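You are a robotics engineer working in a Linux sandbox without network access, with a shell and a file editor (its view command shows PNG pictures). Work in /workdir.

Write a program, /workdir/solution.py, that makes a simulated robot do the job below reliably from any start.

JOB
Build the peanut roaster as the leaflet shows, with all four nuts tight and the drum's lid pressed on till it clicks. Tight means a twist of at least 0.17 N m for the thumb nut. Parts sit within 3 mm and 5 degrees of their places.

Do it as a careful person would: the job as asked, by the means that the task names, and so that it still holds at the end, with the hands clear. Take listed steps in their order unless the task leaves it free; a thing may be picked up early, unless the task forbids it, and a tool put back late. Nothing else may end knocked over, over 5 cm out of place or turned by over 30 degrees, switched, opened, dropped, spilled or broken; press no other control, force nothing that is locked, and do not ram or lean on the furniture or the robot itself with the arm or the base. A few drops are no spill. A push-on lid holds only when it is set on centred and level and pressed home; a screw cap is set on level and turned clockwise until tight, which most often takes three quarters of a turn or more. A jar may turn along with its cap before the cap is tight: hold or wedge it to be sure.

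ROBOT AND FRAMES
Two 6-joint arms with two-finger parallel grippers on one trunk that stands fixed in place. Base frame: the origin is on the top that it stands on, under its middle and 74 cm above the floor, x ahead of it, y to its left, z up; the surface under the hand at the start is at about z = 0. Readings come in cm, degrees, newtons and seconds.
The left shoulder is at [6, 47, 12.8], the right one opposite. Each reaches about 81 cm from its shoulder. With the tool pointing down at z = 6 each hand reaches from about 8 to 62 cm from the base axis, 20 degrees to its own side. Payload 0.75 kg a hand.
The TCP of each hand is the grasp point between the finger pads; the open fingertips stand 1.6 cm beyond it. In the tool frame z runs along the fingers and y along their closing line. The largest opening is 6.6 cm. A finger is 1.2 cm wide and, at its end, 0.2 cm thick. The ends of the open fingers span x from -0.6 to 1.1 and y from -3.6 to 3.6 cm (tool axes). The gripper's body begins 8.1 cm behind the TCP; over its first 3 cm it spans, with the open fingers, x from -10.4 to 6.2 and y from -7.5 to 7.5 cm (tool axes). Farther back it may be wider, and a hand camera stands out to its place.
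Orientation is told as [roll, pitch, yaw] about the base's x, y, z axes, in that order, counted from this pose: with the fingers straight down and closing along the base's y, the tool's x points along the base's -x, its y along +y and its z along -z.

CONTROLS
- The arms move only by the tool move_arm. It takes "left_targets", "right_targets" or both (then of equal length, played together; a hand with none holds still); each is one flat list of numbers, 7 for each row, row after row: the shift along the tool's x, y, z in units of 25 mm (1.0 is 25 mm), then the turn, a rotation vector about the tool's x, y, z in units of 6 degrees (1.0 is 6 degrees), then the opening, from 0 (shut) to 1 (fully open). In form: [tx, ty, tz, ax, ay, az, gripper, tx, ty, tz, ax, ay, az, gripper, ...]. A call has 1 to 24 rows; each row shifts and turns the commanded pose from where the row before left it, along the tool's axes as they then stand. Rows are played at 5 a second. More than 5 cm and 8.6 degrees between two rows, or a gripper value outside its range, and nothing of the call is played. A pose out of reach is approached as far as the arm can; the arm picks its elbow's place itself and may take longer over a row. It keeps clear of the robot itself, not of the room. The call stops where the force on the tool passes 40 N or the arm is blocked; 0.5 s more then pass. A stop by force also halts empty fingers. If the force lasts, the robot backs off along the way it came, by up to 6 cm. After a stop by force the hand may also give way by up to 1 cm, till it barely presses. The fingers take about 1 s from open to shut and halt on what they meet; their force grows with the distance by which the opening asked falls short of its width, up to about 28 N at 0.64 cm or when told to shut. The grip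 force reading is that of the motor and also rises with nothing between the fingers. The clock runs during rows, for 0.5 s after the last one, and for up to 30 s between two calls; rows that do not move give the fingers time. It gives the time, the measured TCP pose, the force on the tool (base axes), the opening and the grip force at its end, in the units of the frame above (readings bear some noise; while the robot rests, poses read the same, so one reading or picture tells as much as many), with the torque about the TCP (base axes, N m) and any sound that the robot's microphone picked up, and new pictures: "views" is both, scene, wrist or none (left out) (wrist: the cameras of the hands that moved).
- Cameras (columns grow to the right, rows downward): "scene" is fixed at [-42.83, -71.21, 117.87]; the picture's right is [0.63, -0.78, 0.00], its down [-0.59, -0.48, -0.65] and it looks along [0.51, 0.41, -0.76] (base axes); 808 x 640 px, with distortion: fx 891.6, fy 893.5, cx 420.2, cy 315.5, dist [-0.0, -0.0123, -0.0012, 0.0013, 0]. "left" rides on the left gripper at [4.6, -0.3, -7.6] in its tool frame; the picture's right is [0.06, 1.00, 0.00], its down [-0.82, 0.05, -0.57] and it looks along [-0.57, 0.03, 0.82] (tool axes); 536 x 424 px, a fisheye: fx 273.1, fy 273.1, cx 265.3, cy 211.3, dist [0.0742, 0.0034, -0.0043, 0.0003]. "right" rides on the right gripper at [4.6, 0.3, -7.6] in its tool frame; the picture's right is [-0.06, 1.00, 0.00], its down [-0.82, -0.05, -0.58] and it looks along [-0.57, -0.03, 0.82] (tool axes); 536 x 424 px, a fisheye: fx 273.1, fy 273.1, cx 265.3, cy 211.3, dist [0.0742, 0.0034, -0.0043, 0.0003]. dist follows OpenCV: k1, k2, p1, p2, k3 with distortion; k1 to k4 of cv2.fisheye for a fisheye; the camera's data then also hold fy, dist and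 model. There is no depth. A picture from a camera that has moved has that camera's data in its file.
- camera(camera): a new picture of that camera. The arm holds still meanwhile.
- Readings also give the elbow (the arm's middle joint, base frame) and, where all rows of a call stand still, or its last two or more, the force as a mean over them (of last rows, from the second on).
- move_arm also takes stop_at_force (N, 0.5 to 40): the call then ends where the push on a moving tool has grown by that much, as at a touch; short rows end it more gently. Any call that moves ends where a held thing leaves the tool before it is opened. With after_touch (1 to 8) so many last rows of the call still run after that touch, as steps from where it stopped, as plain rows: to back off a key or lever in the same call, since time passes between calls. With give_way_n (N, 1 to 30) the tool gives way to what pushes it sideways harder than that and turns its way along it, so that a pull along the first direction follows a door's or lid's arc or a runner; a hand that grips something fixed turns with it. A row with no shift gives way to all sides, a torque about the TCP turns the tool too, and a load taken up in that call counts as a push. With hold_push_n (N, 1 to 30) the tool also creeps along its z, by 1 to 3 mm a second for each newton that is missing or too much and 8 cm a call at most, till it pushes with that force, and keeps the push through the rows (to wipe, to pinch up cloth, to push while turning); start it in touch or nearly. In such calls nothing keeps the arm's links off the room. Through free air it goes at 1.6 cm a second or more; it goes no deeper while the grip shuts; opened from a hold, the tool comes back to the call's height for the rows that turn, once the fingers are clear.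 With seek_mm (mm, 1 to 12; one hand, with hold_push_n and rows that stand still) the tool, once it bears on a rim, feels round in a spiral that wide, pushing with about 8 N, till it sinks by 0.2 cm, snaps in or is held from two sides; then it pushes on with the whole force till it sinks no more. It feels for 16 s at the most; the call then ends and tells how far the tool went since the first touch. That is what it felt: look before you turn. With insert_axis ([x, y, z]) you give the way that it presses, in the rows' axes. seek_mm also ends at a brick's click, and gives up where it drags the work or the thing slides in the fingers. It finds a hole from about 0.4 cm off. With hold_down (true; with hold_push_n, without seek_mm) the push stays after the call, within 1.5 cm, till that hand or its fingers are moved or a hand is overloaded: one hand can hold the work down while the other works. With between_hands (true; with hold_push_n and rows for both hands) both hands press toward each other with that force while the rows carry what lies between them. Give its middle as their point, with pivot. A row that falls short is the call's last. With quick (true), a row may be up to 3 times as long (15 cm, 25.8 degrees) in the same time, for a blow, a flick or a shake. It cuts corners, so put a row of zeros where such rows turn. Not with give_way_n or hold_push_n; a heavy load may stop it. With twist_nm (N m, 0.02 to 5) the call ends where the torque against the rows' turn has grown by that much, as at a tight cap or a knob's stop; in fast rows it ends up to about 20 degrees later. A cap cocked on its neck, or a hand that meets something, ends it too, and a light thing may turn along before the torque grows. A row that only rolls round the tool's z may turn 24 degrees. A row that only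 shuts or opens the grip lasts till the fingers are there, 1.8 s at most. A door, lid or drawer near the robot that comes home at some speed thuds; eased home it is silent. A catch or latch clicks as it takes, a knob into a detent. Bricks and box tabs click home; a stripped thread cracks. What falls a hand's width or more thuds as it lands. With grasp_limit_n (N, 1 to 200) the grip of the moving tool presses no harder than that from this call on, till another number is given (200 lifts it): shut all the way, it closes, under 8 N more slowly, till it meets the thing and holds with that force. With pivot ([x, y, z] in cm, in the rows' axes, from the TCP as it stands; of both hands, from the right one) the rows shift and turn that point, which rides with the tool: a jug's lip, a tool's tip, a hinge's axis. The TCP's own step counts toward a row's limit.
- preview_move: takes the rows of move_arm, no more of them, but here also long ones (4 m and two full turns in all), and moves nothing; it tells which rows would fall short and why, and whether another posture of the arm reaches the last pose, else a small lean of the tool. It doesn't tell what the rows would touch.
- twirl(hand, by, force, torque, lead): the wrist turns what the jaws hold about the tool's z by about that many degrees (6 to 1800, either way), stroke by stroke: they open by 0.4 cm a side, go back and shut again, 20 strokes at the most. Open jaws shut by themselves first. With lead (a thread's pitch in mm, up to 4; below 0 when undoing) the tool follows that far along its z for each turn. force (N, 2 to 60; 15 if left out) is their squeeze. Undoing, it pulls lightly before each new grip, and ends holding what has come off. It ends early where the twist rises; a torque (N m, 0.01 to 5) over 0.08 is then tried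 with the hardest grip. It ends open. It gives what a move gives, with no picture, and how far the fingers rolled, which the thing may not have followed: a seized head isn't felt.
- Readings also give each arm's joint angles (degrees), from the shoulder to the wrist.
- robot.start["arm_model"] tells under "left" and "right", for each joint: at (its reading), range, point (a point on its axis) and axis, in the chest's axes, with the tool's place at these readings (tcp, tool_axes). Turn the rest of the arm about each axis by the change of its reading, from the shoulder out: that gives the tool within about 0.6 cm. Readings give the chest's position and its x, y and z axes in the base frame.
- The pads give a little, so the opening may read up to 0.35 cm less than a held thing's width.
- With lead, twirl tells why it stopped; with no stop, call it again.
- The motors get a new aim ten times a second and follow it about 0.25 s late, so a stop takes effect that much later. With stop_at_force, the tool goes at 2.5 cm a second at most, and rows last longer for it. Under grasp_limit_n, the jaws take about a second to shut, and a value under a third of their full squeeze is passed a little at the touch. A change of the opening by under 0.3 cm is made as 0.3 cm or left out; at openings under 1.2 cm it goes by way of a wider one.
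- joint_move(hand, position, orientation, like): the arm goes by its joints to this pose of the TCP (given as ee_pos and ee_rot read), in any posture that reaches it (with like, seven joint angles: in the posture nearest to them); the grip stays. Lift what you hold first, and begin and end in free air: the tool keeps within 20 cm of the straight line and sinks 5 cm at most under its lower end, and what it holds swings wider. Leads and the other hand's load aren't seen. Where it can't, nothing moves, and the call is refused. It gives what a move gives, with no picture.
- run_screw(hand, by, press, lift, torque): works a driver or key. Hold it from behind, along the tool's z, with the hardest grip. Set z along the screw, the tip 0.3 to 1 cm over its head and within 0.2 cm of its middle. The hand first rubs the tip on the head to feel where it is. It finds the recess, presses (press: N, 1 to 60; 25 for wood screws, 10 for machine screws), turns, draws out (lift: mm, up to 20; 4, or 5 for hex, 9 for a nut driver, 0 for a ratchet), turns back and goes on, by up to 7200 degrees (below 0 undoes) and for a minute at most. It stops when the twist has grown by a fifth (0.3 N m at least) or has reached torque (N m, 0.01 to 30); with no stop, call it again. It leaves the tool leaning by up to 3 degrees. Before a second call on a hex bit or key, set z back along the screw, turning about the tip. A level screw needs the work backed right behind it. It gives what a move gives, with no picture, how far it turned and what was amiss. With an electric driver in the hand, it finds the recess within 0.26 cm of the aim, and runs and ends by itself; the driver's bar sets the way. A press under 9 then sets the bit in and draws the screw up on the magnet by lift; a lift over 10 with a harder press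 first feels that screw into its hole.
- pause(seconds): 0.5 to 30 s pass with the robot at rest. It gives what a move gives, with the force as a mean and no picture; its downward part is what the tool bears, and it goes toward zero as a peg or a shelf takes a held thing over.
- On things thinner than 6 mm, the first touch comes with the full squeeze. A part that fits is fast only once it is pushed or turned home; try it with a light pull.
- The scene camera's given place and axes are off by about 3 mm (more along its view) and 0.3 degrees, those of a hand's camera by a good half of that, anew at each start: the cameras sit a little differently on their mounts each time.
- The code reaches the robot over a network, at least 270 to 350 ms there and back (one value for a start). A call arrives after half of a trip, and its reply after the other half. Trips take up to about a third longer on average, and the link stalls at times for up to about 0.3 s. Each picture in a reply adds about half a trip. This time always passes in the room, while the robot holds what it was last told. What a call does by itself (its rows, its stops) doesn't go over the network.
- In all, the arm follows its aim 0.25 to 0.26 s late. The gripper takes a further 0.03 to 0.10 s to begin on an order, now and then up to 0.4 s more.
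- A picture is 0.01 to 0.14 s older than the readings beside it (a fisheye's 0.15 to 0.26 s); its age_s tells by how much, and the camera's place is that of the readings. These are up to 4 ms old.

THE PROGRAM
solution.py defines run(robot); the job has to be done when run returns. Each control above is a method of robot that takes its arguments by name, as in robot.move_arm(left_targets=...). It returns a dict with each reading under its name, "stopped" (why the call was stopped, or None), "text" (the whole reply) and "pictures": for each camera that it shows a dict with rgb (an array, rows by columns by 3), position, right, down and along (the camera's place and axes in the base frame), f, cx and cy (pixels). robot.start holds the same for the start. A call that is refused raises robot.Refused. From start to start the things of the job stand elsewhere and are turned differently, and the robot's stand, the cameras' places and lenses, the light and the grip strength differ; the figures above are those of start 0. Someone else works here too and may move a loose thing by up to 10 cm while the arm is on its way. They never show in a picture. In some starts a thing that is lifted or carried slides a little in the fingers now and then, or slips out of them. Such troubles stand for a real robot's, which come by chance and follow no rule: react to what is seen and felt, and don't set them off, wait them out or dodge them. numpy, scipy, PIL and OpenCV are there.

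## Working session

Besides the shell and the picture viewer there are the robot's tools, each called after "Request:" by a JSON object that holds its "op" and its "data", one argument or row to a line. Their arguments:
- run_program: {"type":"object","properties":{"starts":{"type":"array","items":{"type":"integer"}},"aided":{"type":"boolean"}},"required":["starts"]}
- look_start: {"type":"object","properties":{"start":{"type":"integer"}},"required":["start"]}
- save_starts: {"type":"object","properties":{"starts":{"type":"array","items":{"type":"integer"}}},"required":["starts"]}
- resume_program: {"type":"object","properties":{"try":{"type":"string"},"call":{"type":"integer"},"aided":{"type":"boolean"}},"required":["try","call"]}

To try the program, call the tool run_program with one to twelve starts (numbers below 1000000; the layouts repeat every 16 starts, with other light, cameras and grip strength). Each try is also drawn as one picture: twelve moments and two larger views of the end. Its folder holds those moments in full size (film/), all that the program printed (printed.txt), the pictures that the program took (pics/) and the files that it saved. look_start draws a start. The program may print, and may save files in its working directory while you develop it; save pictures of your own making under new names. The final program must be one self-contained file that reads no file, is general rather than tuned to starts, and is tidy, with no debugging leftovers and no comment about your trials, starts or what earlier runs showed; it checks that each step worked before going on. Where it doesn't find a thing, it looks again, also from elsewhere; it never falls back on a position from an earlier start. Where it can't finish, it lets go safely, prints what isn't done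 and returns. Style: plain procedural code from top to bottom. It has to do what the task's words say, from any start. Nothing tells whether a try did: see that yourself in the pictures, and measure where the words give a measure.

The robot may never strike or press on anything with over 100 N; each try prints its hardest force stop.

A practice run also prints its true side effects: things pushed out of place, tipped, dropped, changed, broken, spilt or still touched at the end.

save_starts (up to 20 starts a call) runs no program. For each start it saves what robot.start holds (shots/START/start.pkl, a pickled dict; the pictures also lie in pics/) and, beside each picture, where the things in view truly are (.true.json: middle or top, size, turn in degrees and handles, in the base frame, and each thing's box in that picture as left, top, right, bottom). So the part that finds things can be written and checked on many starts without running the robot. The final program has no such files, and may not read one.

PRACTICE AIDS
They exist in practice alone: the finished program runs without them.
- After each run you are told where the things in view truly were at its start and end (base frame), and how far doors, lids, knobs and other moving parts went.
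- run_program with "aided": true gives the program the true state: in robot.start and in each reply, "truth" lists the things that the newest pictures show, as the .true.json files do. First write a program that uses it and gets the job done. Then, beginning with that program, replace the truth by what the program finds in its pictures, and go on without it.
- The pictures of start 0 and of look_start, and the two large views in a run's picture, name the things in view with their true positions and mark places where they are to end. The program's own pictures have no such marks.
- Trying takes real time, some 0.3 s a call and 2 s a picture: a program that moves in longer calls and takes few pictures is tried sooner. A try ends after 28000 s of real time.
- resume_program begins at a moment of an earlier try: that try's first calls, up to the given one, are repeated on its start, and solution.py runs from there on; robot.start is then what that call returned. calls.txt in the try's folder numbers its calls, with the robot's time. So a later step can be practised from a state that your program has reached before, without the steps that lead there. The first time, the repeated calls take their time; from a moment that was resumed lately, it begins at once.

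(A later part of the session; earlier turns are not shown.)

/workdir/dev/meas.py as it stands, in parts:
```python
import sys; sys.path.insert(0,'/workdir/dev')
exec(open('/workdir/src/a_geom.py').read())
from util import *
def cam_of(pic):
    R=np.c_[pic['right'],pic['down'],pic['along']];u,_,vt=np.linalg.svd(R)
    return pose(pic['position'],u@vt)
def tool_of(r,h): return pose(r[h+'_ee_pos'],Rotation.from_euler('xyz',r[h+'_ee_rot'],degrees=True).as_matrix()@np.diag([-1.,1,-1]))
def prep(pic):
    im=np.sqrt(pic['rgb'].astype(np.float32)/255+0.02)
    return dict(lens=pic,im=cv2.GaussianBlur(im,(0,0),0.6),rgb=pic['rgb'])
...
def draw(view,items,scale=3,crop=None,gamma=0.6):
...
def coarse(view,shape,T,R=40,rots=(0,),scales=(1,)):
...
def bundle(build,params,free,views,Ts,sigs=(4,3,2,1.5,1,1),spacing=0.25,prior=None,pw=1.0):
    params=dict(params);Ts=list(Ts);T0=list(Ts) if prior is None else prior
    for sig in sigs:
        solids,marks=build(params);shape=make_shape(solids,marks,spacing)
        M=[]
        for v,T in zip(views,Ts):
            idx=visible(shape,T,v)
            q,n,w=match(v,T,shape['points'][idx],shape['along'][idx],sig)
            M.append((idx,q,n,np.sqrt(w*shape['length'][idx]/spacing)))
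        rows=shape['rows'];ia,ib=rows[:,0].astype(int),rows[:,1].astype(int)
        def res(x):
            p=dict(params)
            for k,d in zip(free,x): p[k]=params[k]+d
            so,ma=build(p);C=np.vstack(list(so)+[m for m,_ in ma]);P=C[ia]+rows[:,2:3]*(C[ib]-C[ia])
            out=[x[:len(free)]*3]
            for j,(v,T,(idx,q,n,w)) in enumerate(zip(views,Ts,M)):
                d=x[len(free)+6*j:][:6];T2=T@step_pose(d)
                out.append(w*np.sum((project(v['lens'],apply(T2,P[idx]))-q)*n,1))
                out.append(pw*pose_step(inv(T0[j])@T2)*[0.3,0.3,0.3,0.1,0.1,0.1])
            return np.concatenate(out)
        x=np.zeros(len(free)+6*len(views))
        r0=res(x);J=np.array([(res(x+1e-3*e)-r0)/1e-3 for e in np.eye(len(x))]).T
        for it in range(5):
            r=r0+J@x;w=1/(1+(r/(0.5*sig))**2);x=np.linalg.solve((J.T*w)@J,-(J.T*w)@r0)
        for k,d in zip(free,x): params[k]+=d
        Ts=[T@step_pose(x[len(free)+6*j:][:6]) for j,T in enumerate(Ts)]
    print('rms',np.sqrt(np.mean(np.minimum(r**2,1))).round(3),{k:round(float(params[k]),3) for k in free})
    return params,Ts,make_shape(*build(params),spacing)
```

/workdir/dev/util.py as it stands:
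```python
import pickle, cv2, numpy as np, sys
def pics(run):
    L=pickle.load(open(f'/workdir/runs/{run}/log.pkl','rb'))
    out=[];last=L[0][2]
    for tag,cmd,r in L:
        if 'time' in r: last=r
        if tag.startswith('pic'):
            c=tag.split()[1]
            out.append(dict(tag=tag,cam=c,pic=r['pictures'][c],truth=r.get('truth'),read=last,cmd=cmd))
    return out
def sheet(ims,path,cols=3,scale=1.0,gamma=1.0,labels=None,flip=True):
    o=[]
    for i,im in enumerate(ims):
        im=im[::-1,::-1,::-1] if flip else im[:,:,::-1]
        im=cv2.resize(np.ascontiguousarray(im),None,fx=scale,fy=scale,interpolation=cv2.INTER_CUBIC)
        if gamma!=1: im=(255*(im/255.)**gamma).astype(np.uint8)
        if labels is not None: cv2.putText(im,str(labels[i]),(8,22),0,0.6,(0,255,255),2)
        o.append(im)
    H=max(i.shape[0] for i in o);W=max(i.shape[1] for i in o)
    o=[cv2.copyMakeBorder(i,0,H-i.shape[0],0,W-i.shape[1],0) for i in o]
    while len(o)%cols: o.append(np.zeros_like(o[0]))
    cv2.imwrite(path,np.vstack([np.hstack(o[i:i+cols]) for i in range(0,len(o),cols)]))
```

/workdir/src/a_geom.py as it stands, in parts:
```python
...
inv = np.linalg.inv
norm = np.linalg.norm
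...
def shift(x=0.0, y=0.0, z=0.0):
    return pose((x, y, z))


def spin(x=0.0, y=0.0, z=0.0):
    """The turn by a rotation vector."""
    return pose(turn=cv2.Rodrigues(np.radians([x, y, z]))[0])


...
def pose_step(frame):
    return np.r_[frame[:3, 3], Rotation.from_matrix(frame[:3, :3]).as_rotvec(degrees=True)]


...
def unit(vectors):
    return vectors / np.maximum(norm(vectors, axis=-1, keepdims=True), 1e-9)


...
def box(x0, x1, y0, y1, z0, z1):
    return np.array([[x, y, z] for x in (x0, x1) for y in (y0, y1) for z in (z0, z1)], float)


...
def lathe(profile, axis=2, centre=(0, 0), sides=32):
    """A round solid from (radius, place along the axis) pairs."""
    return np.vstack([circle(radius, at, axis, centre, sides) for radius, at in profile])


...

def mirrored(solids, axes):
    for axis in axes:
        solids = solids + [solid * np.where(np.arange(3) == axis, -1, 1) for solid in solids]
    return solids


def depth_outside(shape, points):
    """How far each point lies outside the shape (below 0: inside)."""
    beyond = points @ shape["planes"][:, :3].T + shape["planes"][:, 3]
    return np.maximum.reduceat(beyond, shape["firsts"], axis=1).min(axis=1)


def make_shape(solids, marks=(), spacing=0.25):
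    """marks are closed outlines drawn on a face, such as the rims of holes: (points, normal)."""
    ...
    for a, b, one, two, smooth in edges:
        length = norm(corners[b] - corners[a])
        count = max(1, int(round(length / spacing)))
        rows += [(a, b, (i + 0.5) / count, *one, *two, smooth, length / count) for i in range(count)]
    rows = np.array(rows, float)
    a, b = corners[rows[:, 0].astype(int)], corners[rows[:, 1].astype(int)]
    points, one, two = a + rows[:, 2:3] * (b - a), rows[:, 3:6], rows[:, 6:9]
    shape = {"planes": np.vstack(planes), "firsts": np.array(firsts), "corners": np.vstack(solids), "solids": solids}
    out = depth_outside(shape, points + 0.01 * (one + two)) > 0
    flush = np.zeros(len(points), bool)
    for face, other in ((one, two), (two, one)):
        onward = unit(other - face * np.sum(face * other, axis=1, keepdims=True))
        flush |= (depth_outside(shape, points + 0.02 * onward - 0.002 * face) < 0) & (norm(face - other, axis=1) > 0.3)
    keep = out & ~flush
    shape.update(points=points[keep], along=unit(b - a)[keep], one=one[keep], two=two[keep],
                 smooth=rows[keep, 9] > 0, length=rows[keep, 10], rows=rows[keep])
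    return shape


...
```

View /workdir/viz/a.png

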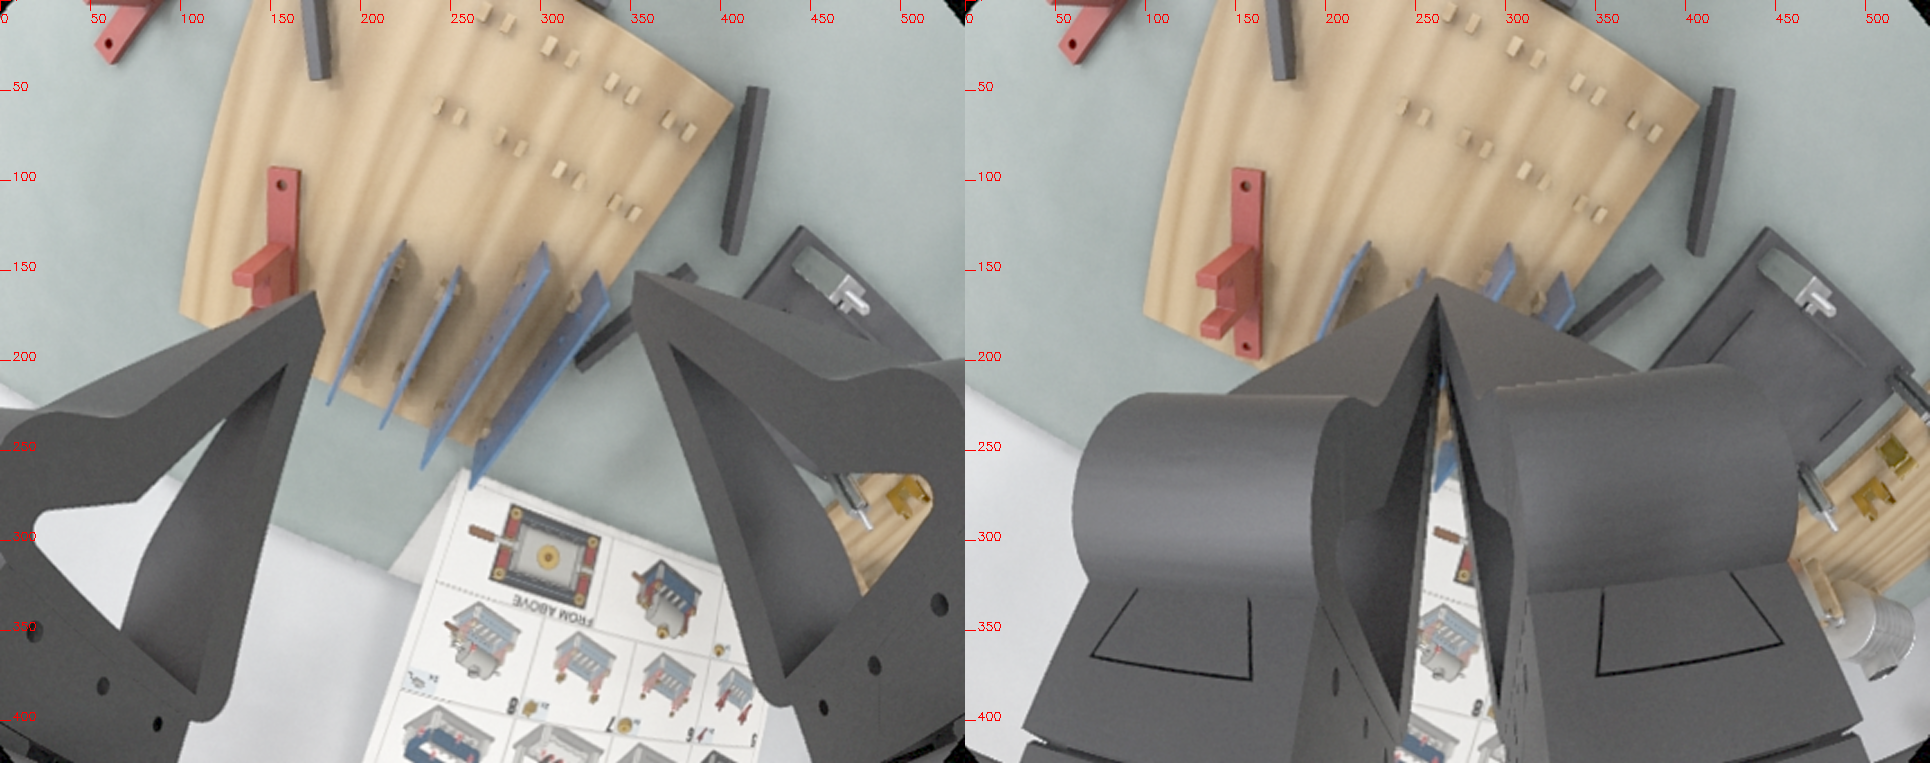

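View /workdir/viz/b.png

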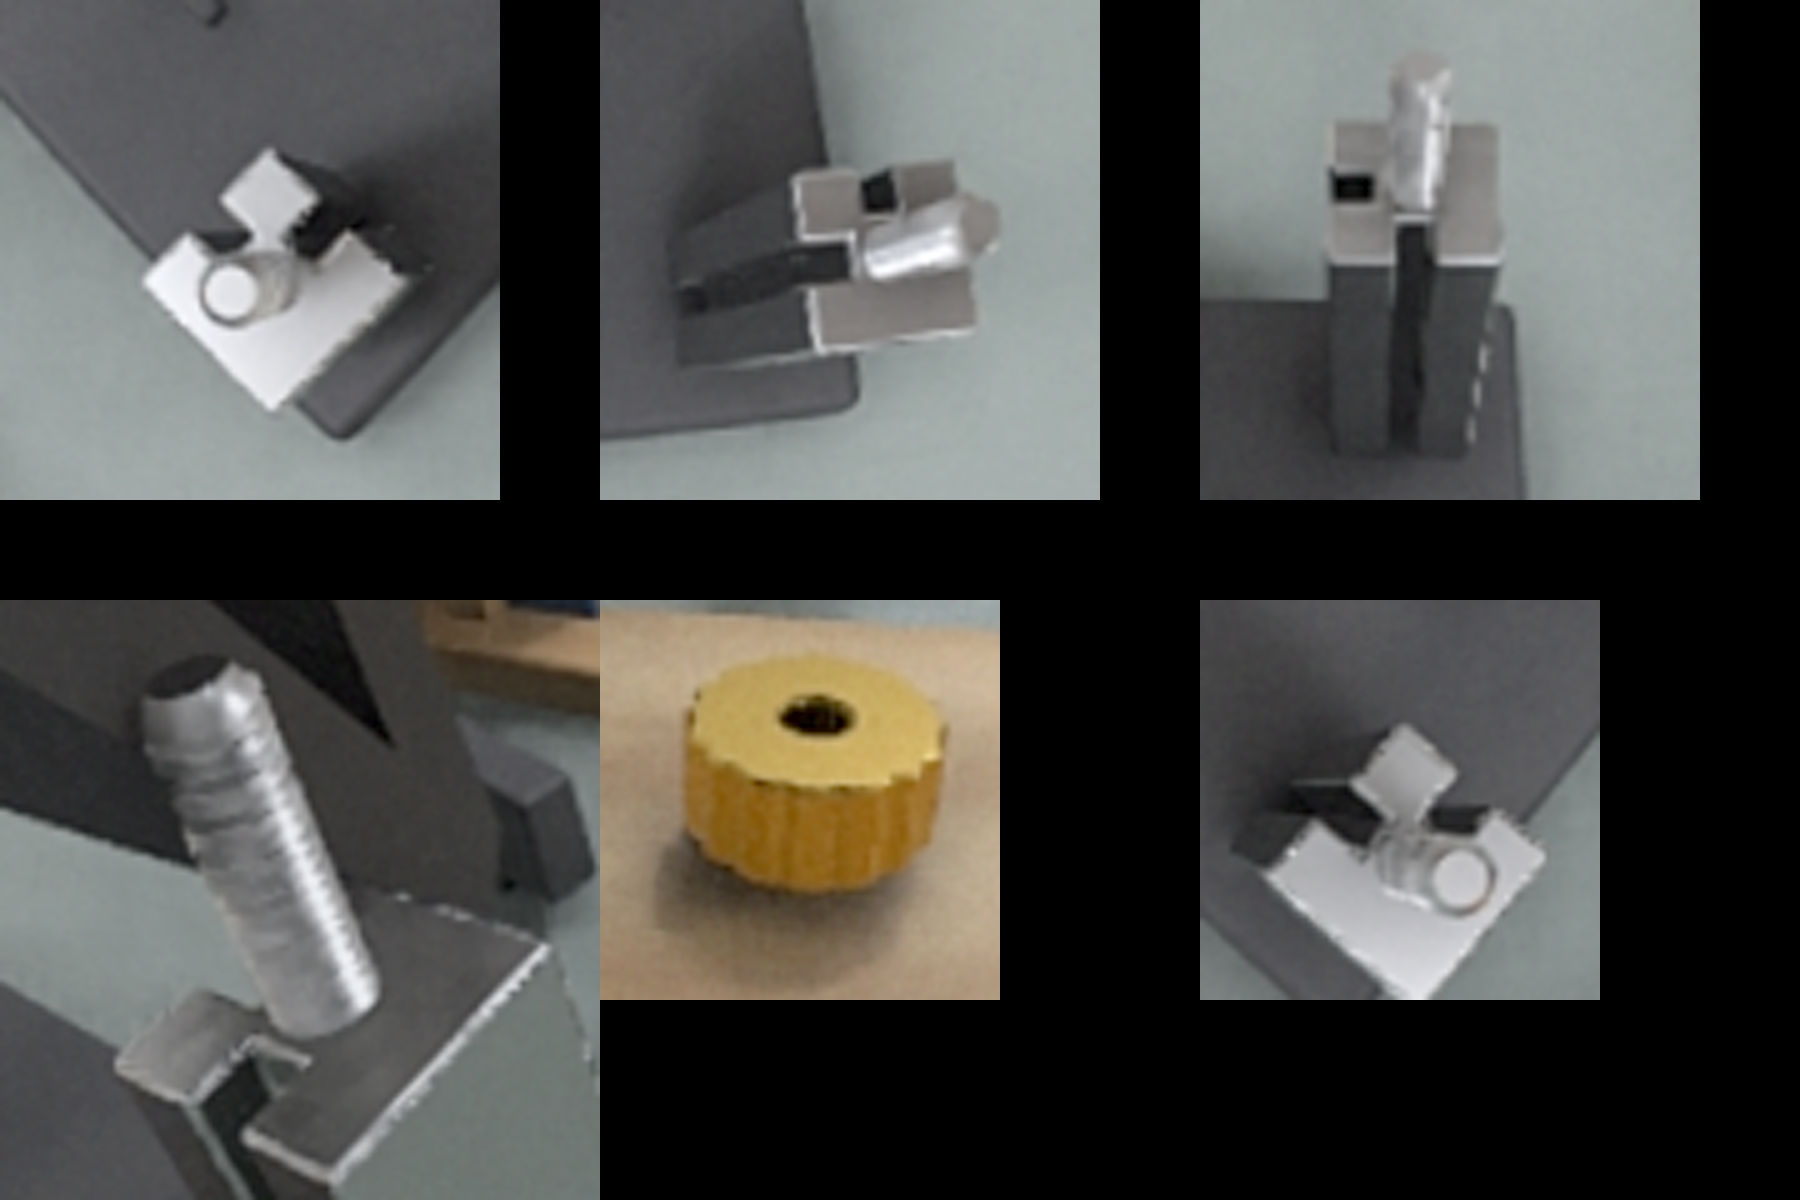

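```bash
cd /workdir; cat > dev/m_common.py <<'EOF'
exec(open('/workdir/dev/meas.py').read())
P=pics('004_start0')
MASK={}
for h in ('left','right'):
    a=np.array([p['pic']['rgb'].max(2) for p in P[5:] if p['cam']==h])
    m=np.percentile(a,85,axis=0)<75
    MASK[h]=cv2.dilate(m.astype(np.uint8),np.ones((7,7)))>0
V=[prep(p['pic']) for p in P]
for v,p in zip(V,P): v['mask']=MASK.get(p['cam']); v['cam']=cam_of(p['pic'])
EOF
cat > dev/m_base.py <<'EOF'
exec(open('/workdir/dev/m_common.py').read())
def build(p):
    X,Y,h,H,w,s,d=p['X'],p['Y'],p['h'],p['H'],p['w'],p['s'],p['d']
    post=[box(X-w,X+w,Y+s,Y+w,h,H),box(X+s,X+w,Y-w,Y+w,h,H),box(X-w,X-s,Y-w,Y-s,h,H),box(X-w+d,X+w,Y-w+d,Y+w,h,H),
          lathe([(p['r'],H),(p['r'],8.2-p['c']),(p['r2'],8.2)],2,(X,Y),24)]
    ribs=mirrored([box(-p['a'],p['a'],p['ry'],p['ry']+p['rw'],h,h+p['rh'])],[1])+mirrored([box(p['rx'],p['rx']+p['rw'],-p['b'],p['b'],h,h+p['rh'])],[0])
    return [box(-10.5,10.5,-7.5,7.5,0,h)]+mirrored(post,[0,1])+ribs,[]
par=dict(X=8.8,Y=5.8,h=0.8,H=6.0,w=0.9,s=0.2,d=0.5,r=0.3,r2=0.2,c=0.2,a=4,b=2,ry=4.5,rx=7.3,rw=0.3,rh=0.3)
W=shift(31.5,-2,0)@spin(z=-90)
I=list(range(5,18))+[21]
sh=make_shape(*build(par))
Ts=[coarse(V[i],sh,inv(V[i]['cam'])@W,rots=(-3,-1.5,0,1.5,3),scales=(0.95,1,1.05)) for i in I]
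vs=[V[i] for i in I]
par,Ts,sh=bundle(build,par,['X','Y','H','h','w'],vs,Ts,sigs=(6,5,4,3,3,2))
par,Ts,sh=bundle(build,par,list(par),vs,Ts,sigs=(3,2,2,1.5,1.5,1,1),spacing=0.15)
for i,T in zip(I,Ts):
    C=W@inv(T);h=P[i]['cam'];tool=tool_of(P[i]['read'],h)
    D=C@inv(V[i]['cam'])
    print(i,'tcp err',np.round((D@tool)[:3,3]-tool[:3,3],2),'rot err',np.round(pose_step(D)[3:],2),P[i]['read'][h+'_joint angles'])
sheet([draw(V[i],[(sh,T,(255,255,0))],2,(60,0,476,300)) for i,T in list(zip(I,Ts))[:4]],'viz/a.png',2)
EOF
time python3 dev/m_base.py
```

```text
rms 0.491 {'X': 8.776, 'Y': 5.785, 'H': 5.835, 'h': 0.424, 'w': 0.871}
rms 0.323 {'X': 8.771, 'Y': 5.777, 'h': 0.327, 'H': 5.774, 'w': 0.871, 's': 0.191, 'd': 0.462, 'r': 0.29, 'r2': 0.184, 'c': 0.523, 'a': 4.28, 'b': 2.139, 'ry': 4.541, 'rx': 7.4, 'rw': 0.001, 'rh': 0.587}
5 tcp err [ 0.76 -0.11 -0.72] rot err [-3.52 -3.18  0.93] [66.0, 29.1, 0.0, 69.6, -0.5, 81.2, 65.7]
6 tcp err [ 0.65 -0.19 -0.57] rot err [-3.74 -2.58  1.22] [62.4, 23.8, 0.0, 78.6, -0.4, 77.9, 17.3]
7 tcp err [ 0.5  -0.35 -0.63] rot err [-3.89 -2.39  1.18] [57.6, 24.3, 0.0, 77.1, -0.4, 78.6, -32.2]
8 tcp err [ 0.49 -0.44 -0.59] rot err [-4.27 -2.44  0.92] [55.1, 31.5, 0.0, 65.3, -0.6, 83.3, -79.7]
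9 tcp err [-0.18 -0.17 -1.16] rot err [-3.81 -1.09  3.08] [48.2, 11.0, 0.0, 107.0, 22.5, 45.3, -55.9]
10 tcp err [ 0.97  0.32 -0.12] rot err [-2.07 -3.75  1.33] [79.0, 24.7, 0.0, 86.6, -27.3, 66.4, 89.5]
11 tcp err [ 0.98 -0.12 -0.63] rot err [-3.65 -3.01  1.69] [65.6, 14.4, 0.0, 94.0, -0.7, 71.6, 95.5]
12 tcp err [ 0.75 -0.2  -0.63] rot err [-3.61 -2.58  1.89] [62.7, 9.4, 0.0, 101.6, -0.4, 69.1, 17.9]
13 tcp err [ 0.71 -0.51 -0.55] rot err [-3.86 -2.11  1.71] [57.8, 12.6, 0.0, 96.7, -0.6, 70.6, -77.0]
14 tcp err [ 0.81 -0.5  -0.47] rot err [-4.46 -2.53  1.64] [57.9, 16.3, 0.0, 90.9, -0.4, 72.8, -120.8]
15 tcp err [ 0.57 -0.09 -0.59] rot err [-4.33 -2.36  1.35] [52.8, 21.9, 0.0, 82.8, -0.5, 75.3, 52.8]
16 tcp err [ 0.31 -0.04 -0.76] rot err [-3.76 -1.87  2.08] [50.6, 9.4, 0.0, 105.1, -2.4, 50.7, 6.9]
17 tcp err [ 0.85  0.37 -0.14] rot err [-3.46 -2.84  1.45] [64.6, 14.8, 0.0, 101.8, -28.1, 55.6, 79.2]
21 tcp err [ 1.34  0.04 -0.14] rot err [-3.37 -3.93  2.13] [71.1, 18.1, 0.0, 102.3, -16.2, 74.0, 142.8]
real	0m14.393s
user	0m20.873s
sys	0m0.711s
```

View /workdir/viz/a.png

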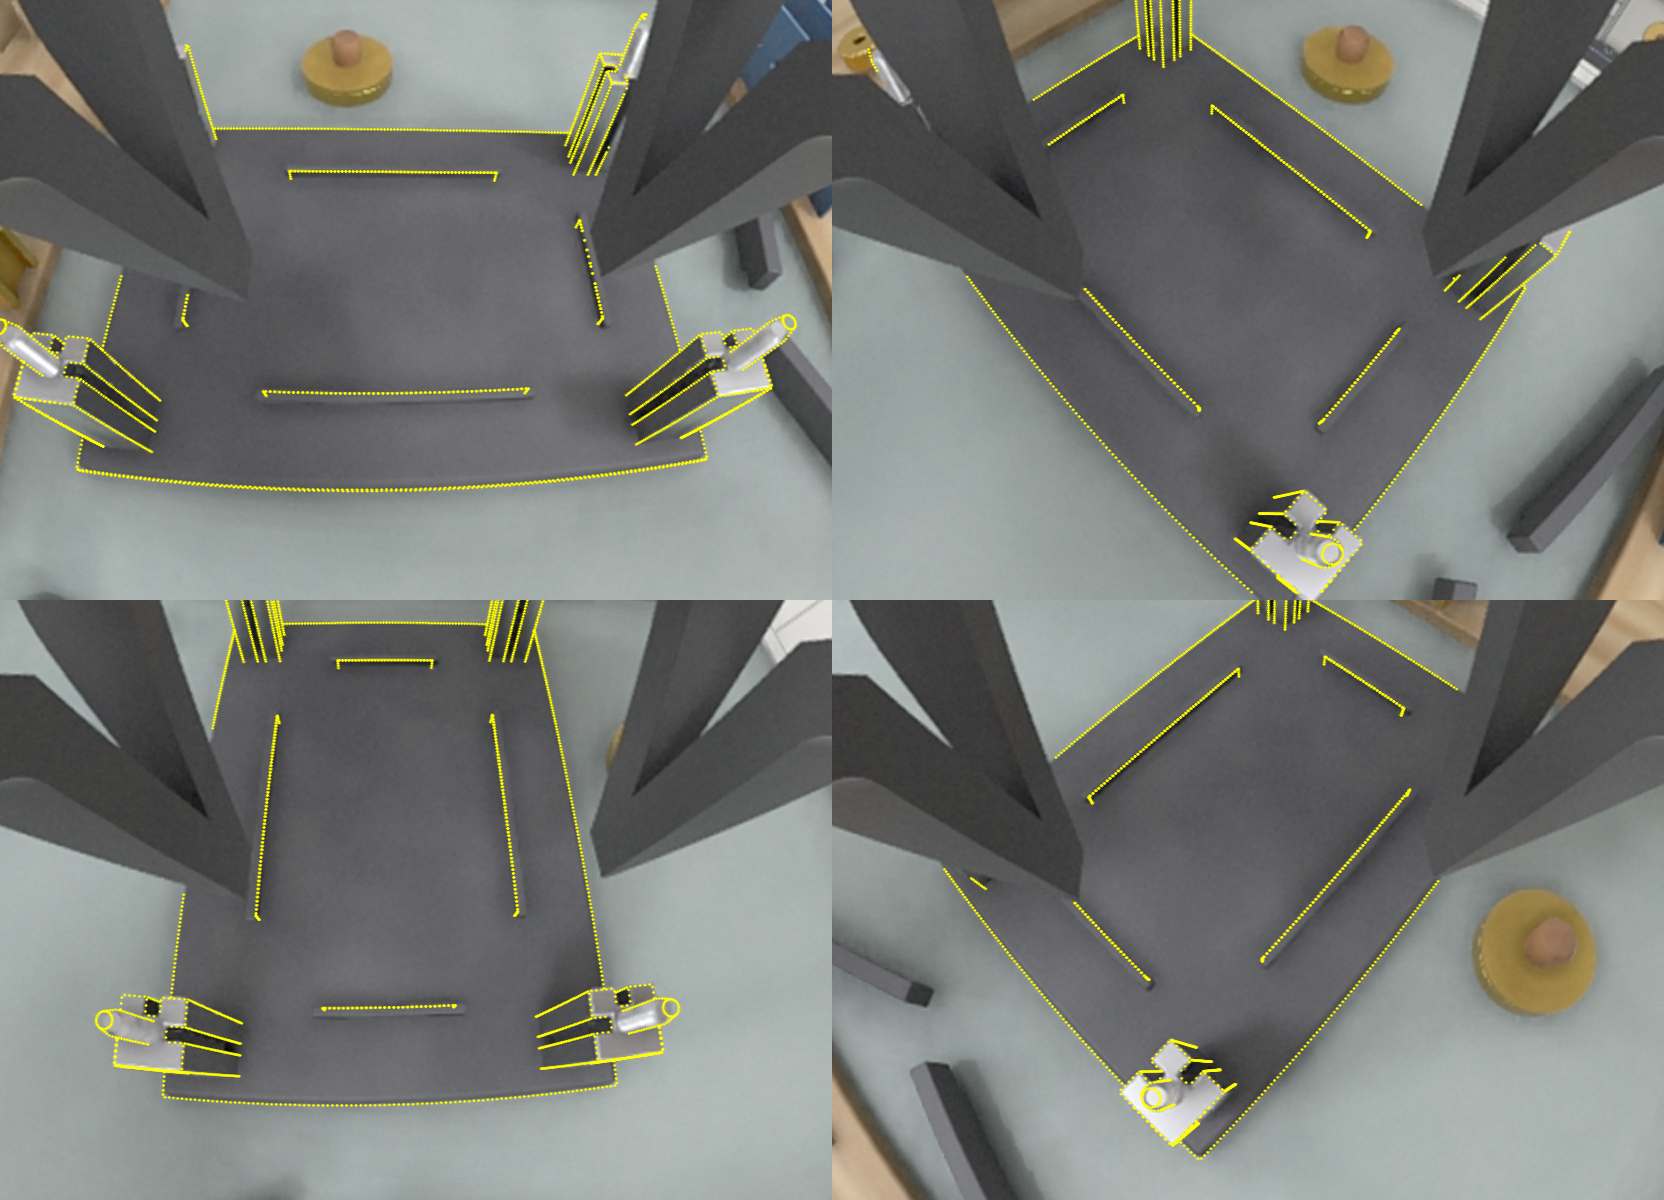

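```bash
cd /workdir; python3 - <<'EOF'
s=open('src/a_geom.py').read()
s=s.replace("""        flush |= (depth_outside(shape, points + 0.02 * onward - 0.002 * face) < 0) & (norm(face - other, axis=1) > 0.3)
""","""        under, over = (depth_outside(shape, points + 0.02 * onward + rise * face) < 0 for rise in (-0.002, 0.005))
        flush |= under & ~over & (norm(face - other, axis=1) > 0.3)
""")
open('src/a_geom.py','w').write(s)
s=open('dev/m_base.py').read()
s=s.replace("return [box(-10.5,10.5,-7.5,7.5,0,h)]","e=p['e'];return [np.vstack([box(-10.5+e,10.5-e,-7.5+e,7.5-e,0,h),box(-10.5,10.5,-7.5+e,7.5-e,e,h-e),box(-10.5+e,10.5-e,-7.5,7.5,e,h-e)])]")
s=s.replace("par=dict(X=8.8,Y=5.8,h=0.8,H=6.0,w=0.9,s=0.2,d=0.5,r=0.3,r2=0.2,c=0.2,a=4,b=2,ry=4.5,rx=7.3,rw=0.3,rh=0.3)","par=dict(X=8.8,Y=5.8,h=0.8,H=6.2,w=0.88,s=0.2,d=0.47,r=0.3,r2=0.19,c=0.2,a=4.3,b=2.3,ry=4.5,rx=7.35,rw=0.3,rh=0.3,e=0.1)")
s=s.replace("['X','Y','H','h','w']","['X','Y']").replace("sheet([draw(V[i],[(sh,T,(255,255,0))],2,(60,0,476,300)) for i,T in list(zip(I,Ts))[:4]],'viz/a.png',2)","D=dict(zip(I,Ts));sheet([draw(V[i],[(sh,D[i],(255,0,0))],4,c) for i,c in ((7,(120,20,340,200)),(15,(180,100,400,280)),(21,(300,10,520,230)),(10,(20,20,240,220)))],'viz/a.png',2)")
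open('dev/m_base.py','w').write(s)
EOF
time python3 dev/m_base.py
```

```text
rms 0.542 {'X': 8.751, 'Y': 5.762}
rms 0.335 {'X': 8.813, 'Y': 5.81, 'h': 0.523, 'H': 5.93, 'w': 0.875, 's': 0.192, 'd': 0.462, 'r': 0.297, 'r2': 0.148, 'c': 0.523, 'a': 4.514, 'b': 2.503, 'ry': 4.642, 'rx': 7.546, 'rw': 0.001, 'rh': 0.406, 'e': -0.006}
5 tcp err [ 0.7 -0.1 -0.5] rot err [-3.59 -3.28  0.9 ] [66.0, 29.1, 0.0, 69.6, -0.5, 81.2, 65.7]
6 tcp err [ 0.59 -0.24 -0.39] rot err [-3.55 -2.75  1.2 ] [62.4, 23.8, 0.0, 78.6, -0.4, 77.9, 17.3]
7 tcp err [ 0.51 -0.39 -0.41] rot err [-3.83 -2.33  1.19] [57.6, 24.3, 0.0, 77.1, -0.4, 78.6, -32.2]
8 tcp err [ 0.54 -0.5  -0.42] rot err [-4.08 -2.22  0.91] [55.1, 31.5, 0.0, 65.3, -0.6, 83.3, -79.7]
9 tcp err [-0.18 -0.26 -0.95] rot err [-3.78 -1.03  3.1 ] [48.2, 11.0, 0.0, 107.0, 22.5, 45.3, -55.9]
10 tcp err [0.88 0.32 0.07] rot err [-2.1  -3.8   1.29] [79.0, 24.7, 0.0, 86.6, -27.3, 66.4, 89.5]
11 tcp err [ 0.91 -0.15 -0.4 ] rot err [-3.61 -3.04  1.7 ] [65.6, 14.4, 0.0, 94.0, -0.7, 71.6, 95.5]
12 tcp err [ 0.71 -0.25 -0.43] rot err [-3.58 -2.65  1.87] [62.7, 9.4, 0.0, 101.6, -0.4, 69.1, 17.9]
13 tcp err [ 0.71 -0.58 -0.31] rot err [-3.81 -2.09  1.73] [57.8, 12.6, 0.0, 96.7, -0.6, 70.6, -77.0]
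14 tcp err [ 0.78 -0.54 -0.31] rot err [-4.32 -2.55  1.58] [57.9, 16.3, 0.0, 90.9, -0.4, 72.8, -120.8]
15 tcp err [ 0.6  -0.15 -0.46] rot err [-4.07 -2.46  1.47] [52.8, 21.9, 0.0, 82.8, -0.5, 75.3, 52.8]
16 tcp err [ 0.31 -0.13 -0.54] rot err [-3.77 -1.86  2.12] [50.6, 9.4, 0.0, 105.1, -2.4, 50.7, 6.9]
17 tcp err [ 0.74  0.34 -0.03] rot err [-3.36 -3.52  1.37] [64.6, 14.8, 0.0, 101.8, -28.1, 55.6, 79.2]
21 tcp err [1.31 0.01 0.02] rot err [-3.56 -3.67  2.14] [71.1, 18.1, 0.0, 102.3, -16.2, 74.0, 142.8]
real	0m14.650s
user	0m21.481s
sys	0m0.642s
```

View /workdir/viz/a.png

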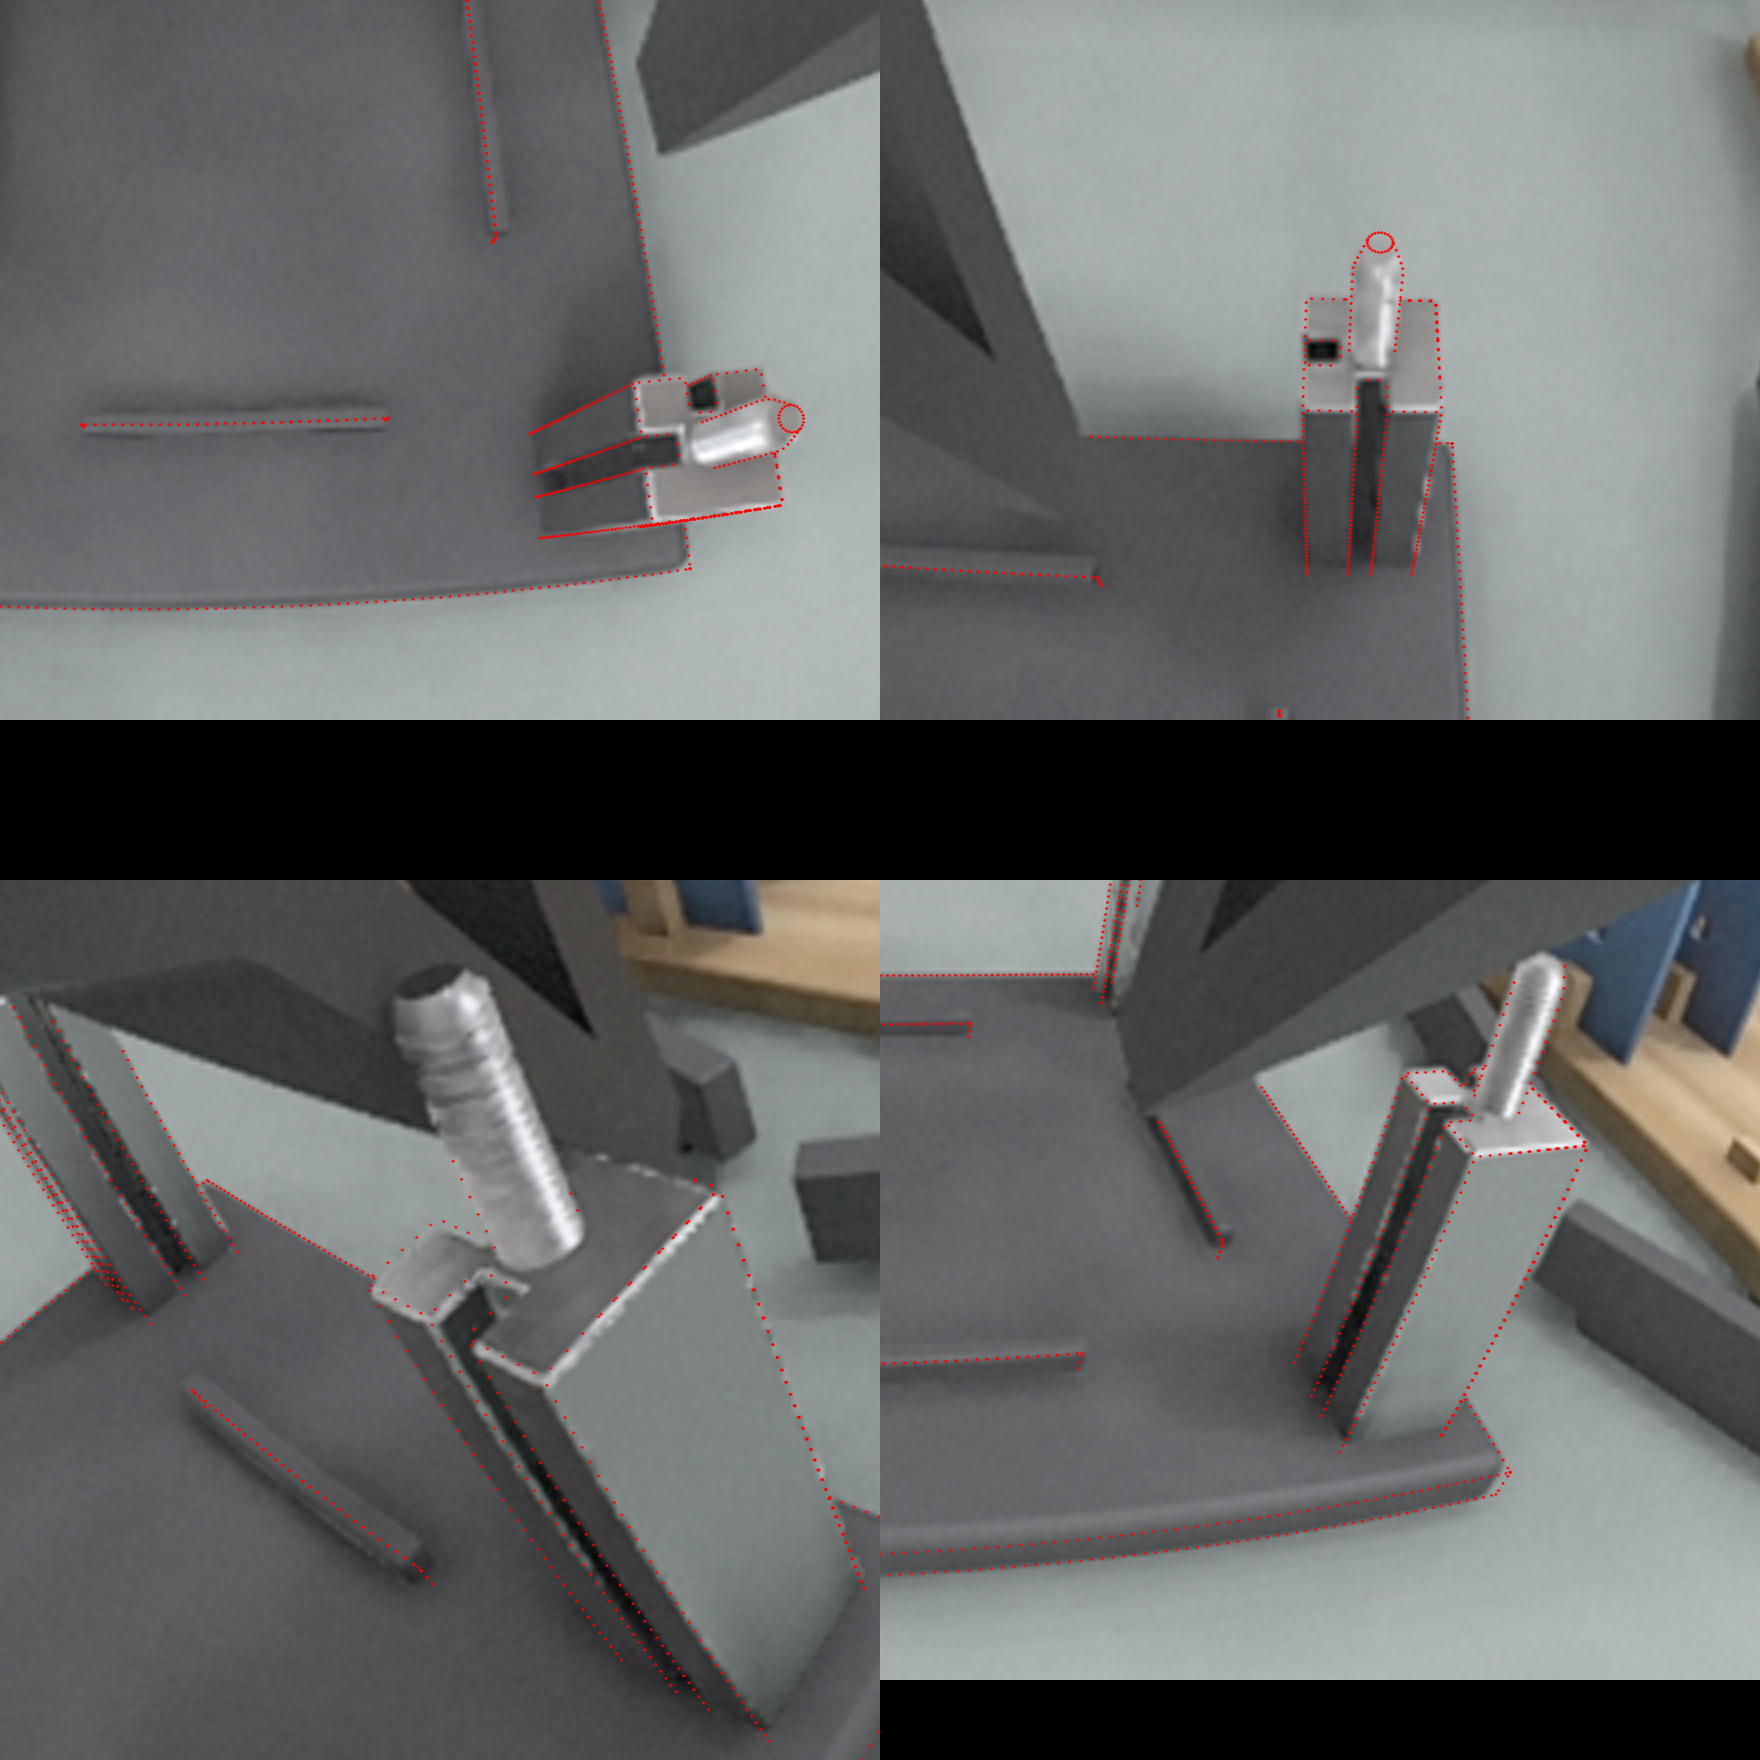

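```bash
cd /workdir; python3 - <<'EOF'
s=open('src/a_geom.py').read()
a=s.index("    out = depth_outside(shape, points + 0.01"); b=s.index("    keep = out & ~flush")
s=s[:a]+"""    out, flush = np.zeros(len(points), bool), np.zeros(len(points), bool)
    for face, other in ((one, two), (two, one)):
        onward = unit(other - face * np.sum(face * other, axis=1, keepdims=True))
        bare = depth_outside(shape, points - 0.02 * onward + 0.005 * face) > 0
        under, over = (depth_outside(shape, points + 0.02 * onward + rise * face) < 0 for rise in (-0.002, 0.005))
        out |= bare
        flush |= bare & under & ~over & (norm(face - other, axis=1) > 0.31)
"""+s[b:]
s=s.replace('''def mirrored(''','''def rounded_slab(x, y, height, radius):
    """A slab of half sizes x and y whose level edges are rounded."""
    layers = []
    for angle in np.radians(np.arange(0, 91, 15)):
        inset, rise = radius * (1 - np.cos(angle)), radius * (1 - np.sin(angle))
        layers.append(box(inset - x, x - inset, inset - y, y - inset, rise, height - rise))
    return np.vstack(layers)


def mirrored(''')
open('src/a_geom.py','w').write(s)
s=open('dev/m_base.py').read()
s=s.replace("[np.vstack([box(-10.5+e,10.5-e,-7.5+e,7.5-e,0,h),box(-10.5,10.5,-7.5+e,7.5-e,e,h-e),box(-10.5+e,10.5-e,-7.5,7.5,e,h-e)])]","[rounded_slab(10.5,7.5,h,e)]")
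s=s.replace("h=0.8,H=6.2","h=1.0,H=6.2").replace("e=0.1","e=0.3").replace("a=4.3,b=2.3,ry=4.5,rx=7.35","a=4.5,b=2.5,ry=4.5,rx=7.35").replace("par,Ts,sh=bundle(build,par,['X','Y'],","par,Ts,sh=bundle(build,par,[],").replace("list(par),vs","[k for k in par if k not in ('rw','rh')],vs")
open('dev/m_base.py','w').write(s)
s=open('dev/meas.py').read()
s=s.replace("out=[x[:len(free)]*3]","out=[x[:len(free)]*20]")
s=s.replace("r=r0+J@x;w=1/(1+(r/(0.5*sig))**2);","r=r0+J@x;w=1/(1+(r/(0.5*sig))**2);w[:len(free)]=1;")
open('dev/meas.py','w').write(s)
EOF
time python3 dev/m_base.py
```

```text
rms 0.485 {}
rms 0.315 {'X': 8.792, 'Y': 5.79, 'h': 1.089, 'H': 6.166, 'w': 0.874, 's': 0.192, 'd': 0.468, 'r': 0.293, 'r2': 0.201, 'c': 0.143, 'a': 4.456, 'b': 2.459, 'ry': 4.54, 'rx': 7.388, 'e': 0.446}
5 tcp err [ 0.7  -0.11 -0.27] rot err [-3.53 -3.45  0.92] [66.0, 29.1, 0.0, 69.6, -0.5, 81.2, 65.7]
6 tcp err [ 0.61 -0.21 -0.15] rot err [-3.56 -2.78  1.19] [62.4, 23.8, 0.0, 78.6, -0.4, 77.9, 17.3]
7 tcp err [ 0.51 -0.4  -0.23] rot err [-3.65 -2.35  1.18] [57.6, 24.3, 0.0, 77.1, -0.4, 78.6, -32.2]
8 tcp err [ 0.52 -0.46 -0.14] rot err [-4.15 -2.29  0.92] [55.1, 31.5, 0.0, 65.3, -0.6, 83.3, -79.7]
9 tcp err [-0.18 -0.23 -0.75] rot err [-3.43 -0.97  3.09] [48.2, 11.0, 0.0, 107.0, 22.5, 45.3, -55.9]
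10 tcp err [0.88 0.33 0.29] rot err [-2.13 -4.27  1.25] [79.0, 24.7, 0.0, 86.6, -27.3, 66.4, 89.5]
11 tcp err [ 0.9  -0.13 -0.22] rot err [-3.57 -3.29  1.64] [65.6, 14.4, 0.0, 94.0, -0.7, 71.6, 95.5]
12 tcp err [ 0.66 -0.27 -0.26] rot err [-3.35 -3.02  1.86] [62.7, 9.4, 0.0, 101.6, -0.4, 69.1, 17.9]
13 tcp err [ 0.71 -0.55 -0.16] rot err [-3.8  -2.09  1.72] [57.8, 12.6, 0.0, 96.7, -0.6, 70.6, -77.0]
14 tcp err [ 0.81 -0.57 -0.11] rot err [-4.08 -2.36  1.58] [57.9, 16.3, 0.0, 90.9, -0.4, 72.8, -120.8]
15 tcp err [ 0.58 -0.13 -0.21] rot err [-4.04 -2.31  1.37] [52.8, 21.9, 0.0, 82.8, -0.5, 75.3, 52.8]
16 tcp err [ 0.3  -0.08 -0.35] rot err [-3.72 -1.97  2.03] [50.6, 9.4, 0.0, 105.1, -2.4, 50.7, 6.9]
17 tcp err [0.82 0.33 0.26] rot err [-3.15 -3.3   1.52] [64.6, 14.8, 0.0, 101.8, -28.1, 55.6, 79.2]
21 tcp err [1.32 0.01 0.24] rot err [-3.03 -4.06  2.17] [71.1, 18.1, 0.0, 102.3, -16.2, 74.0, 142.8]
real	0m17.308s
user	0m24.896s
sys	0m1.020s
```

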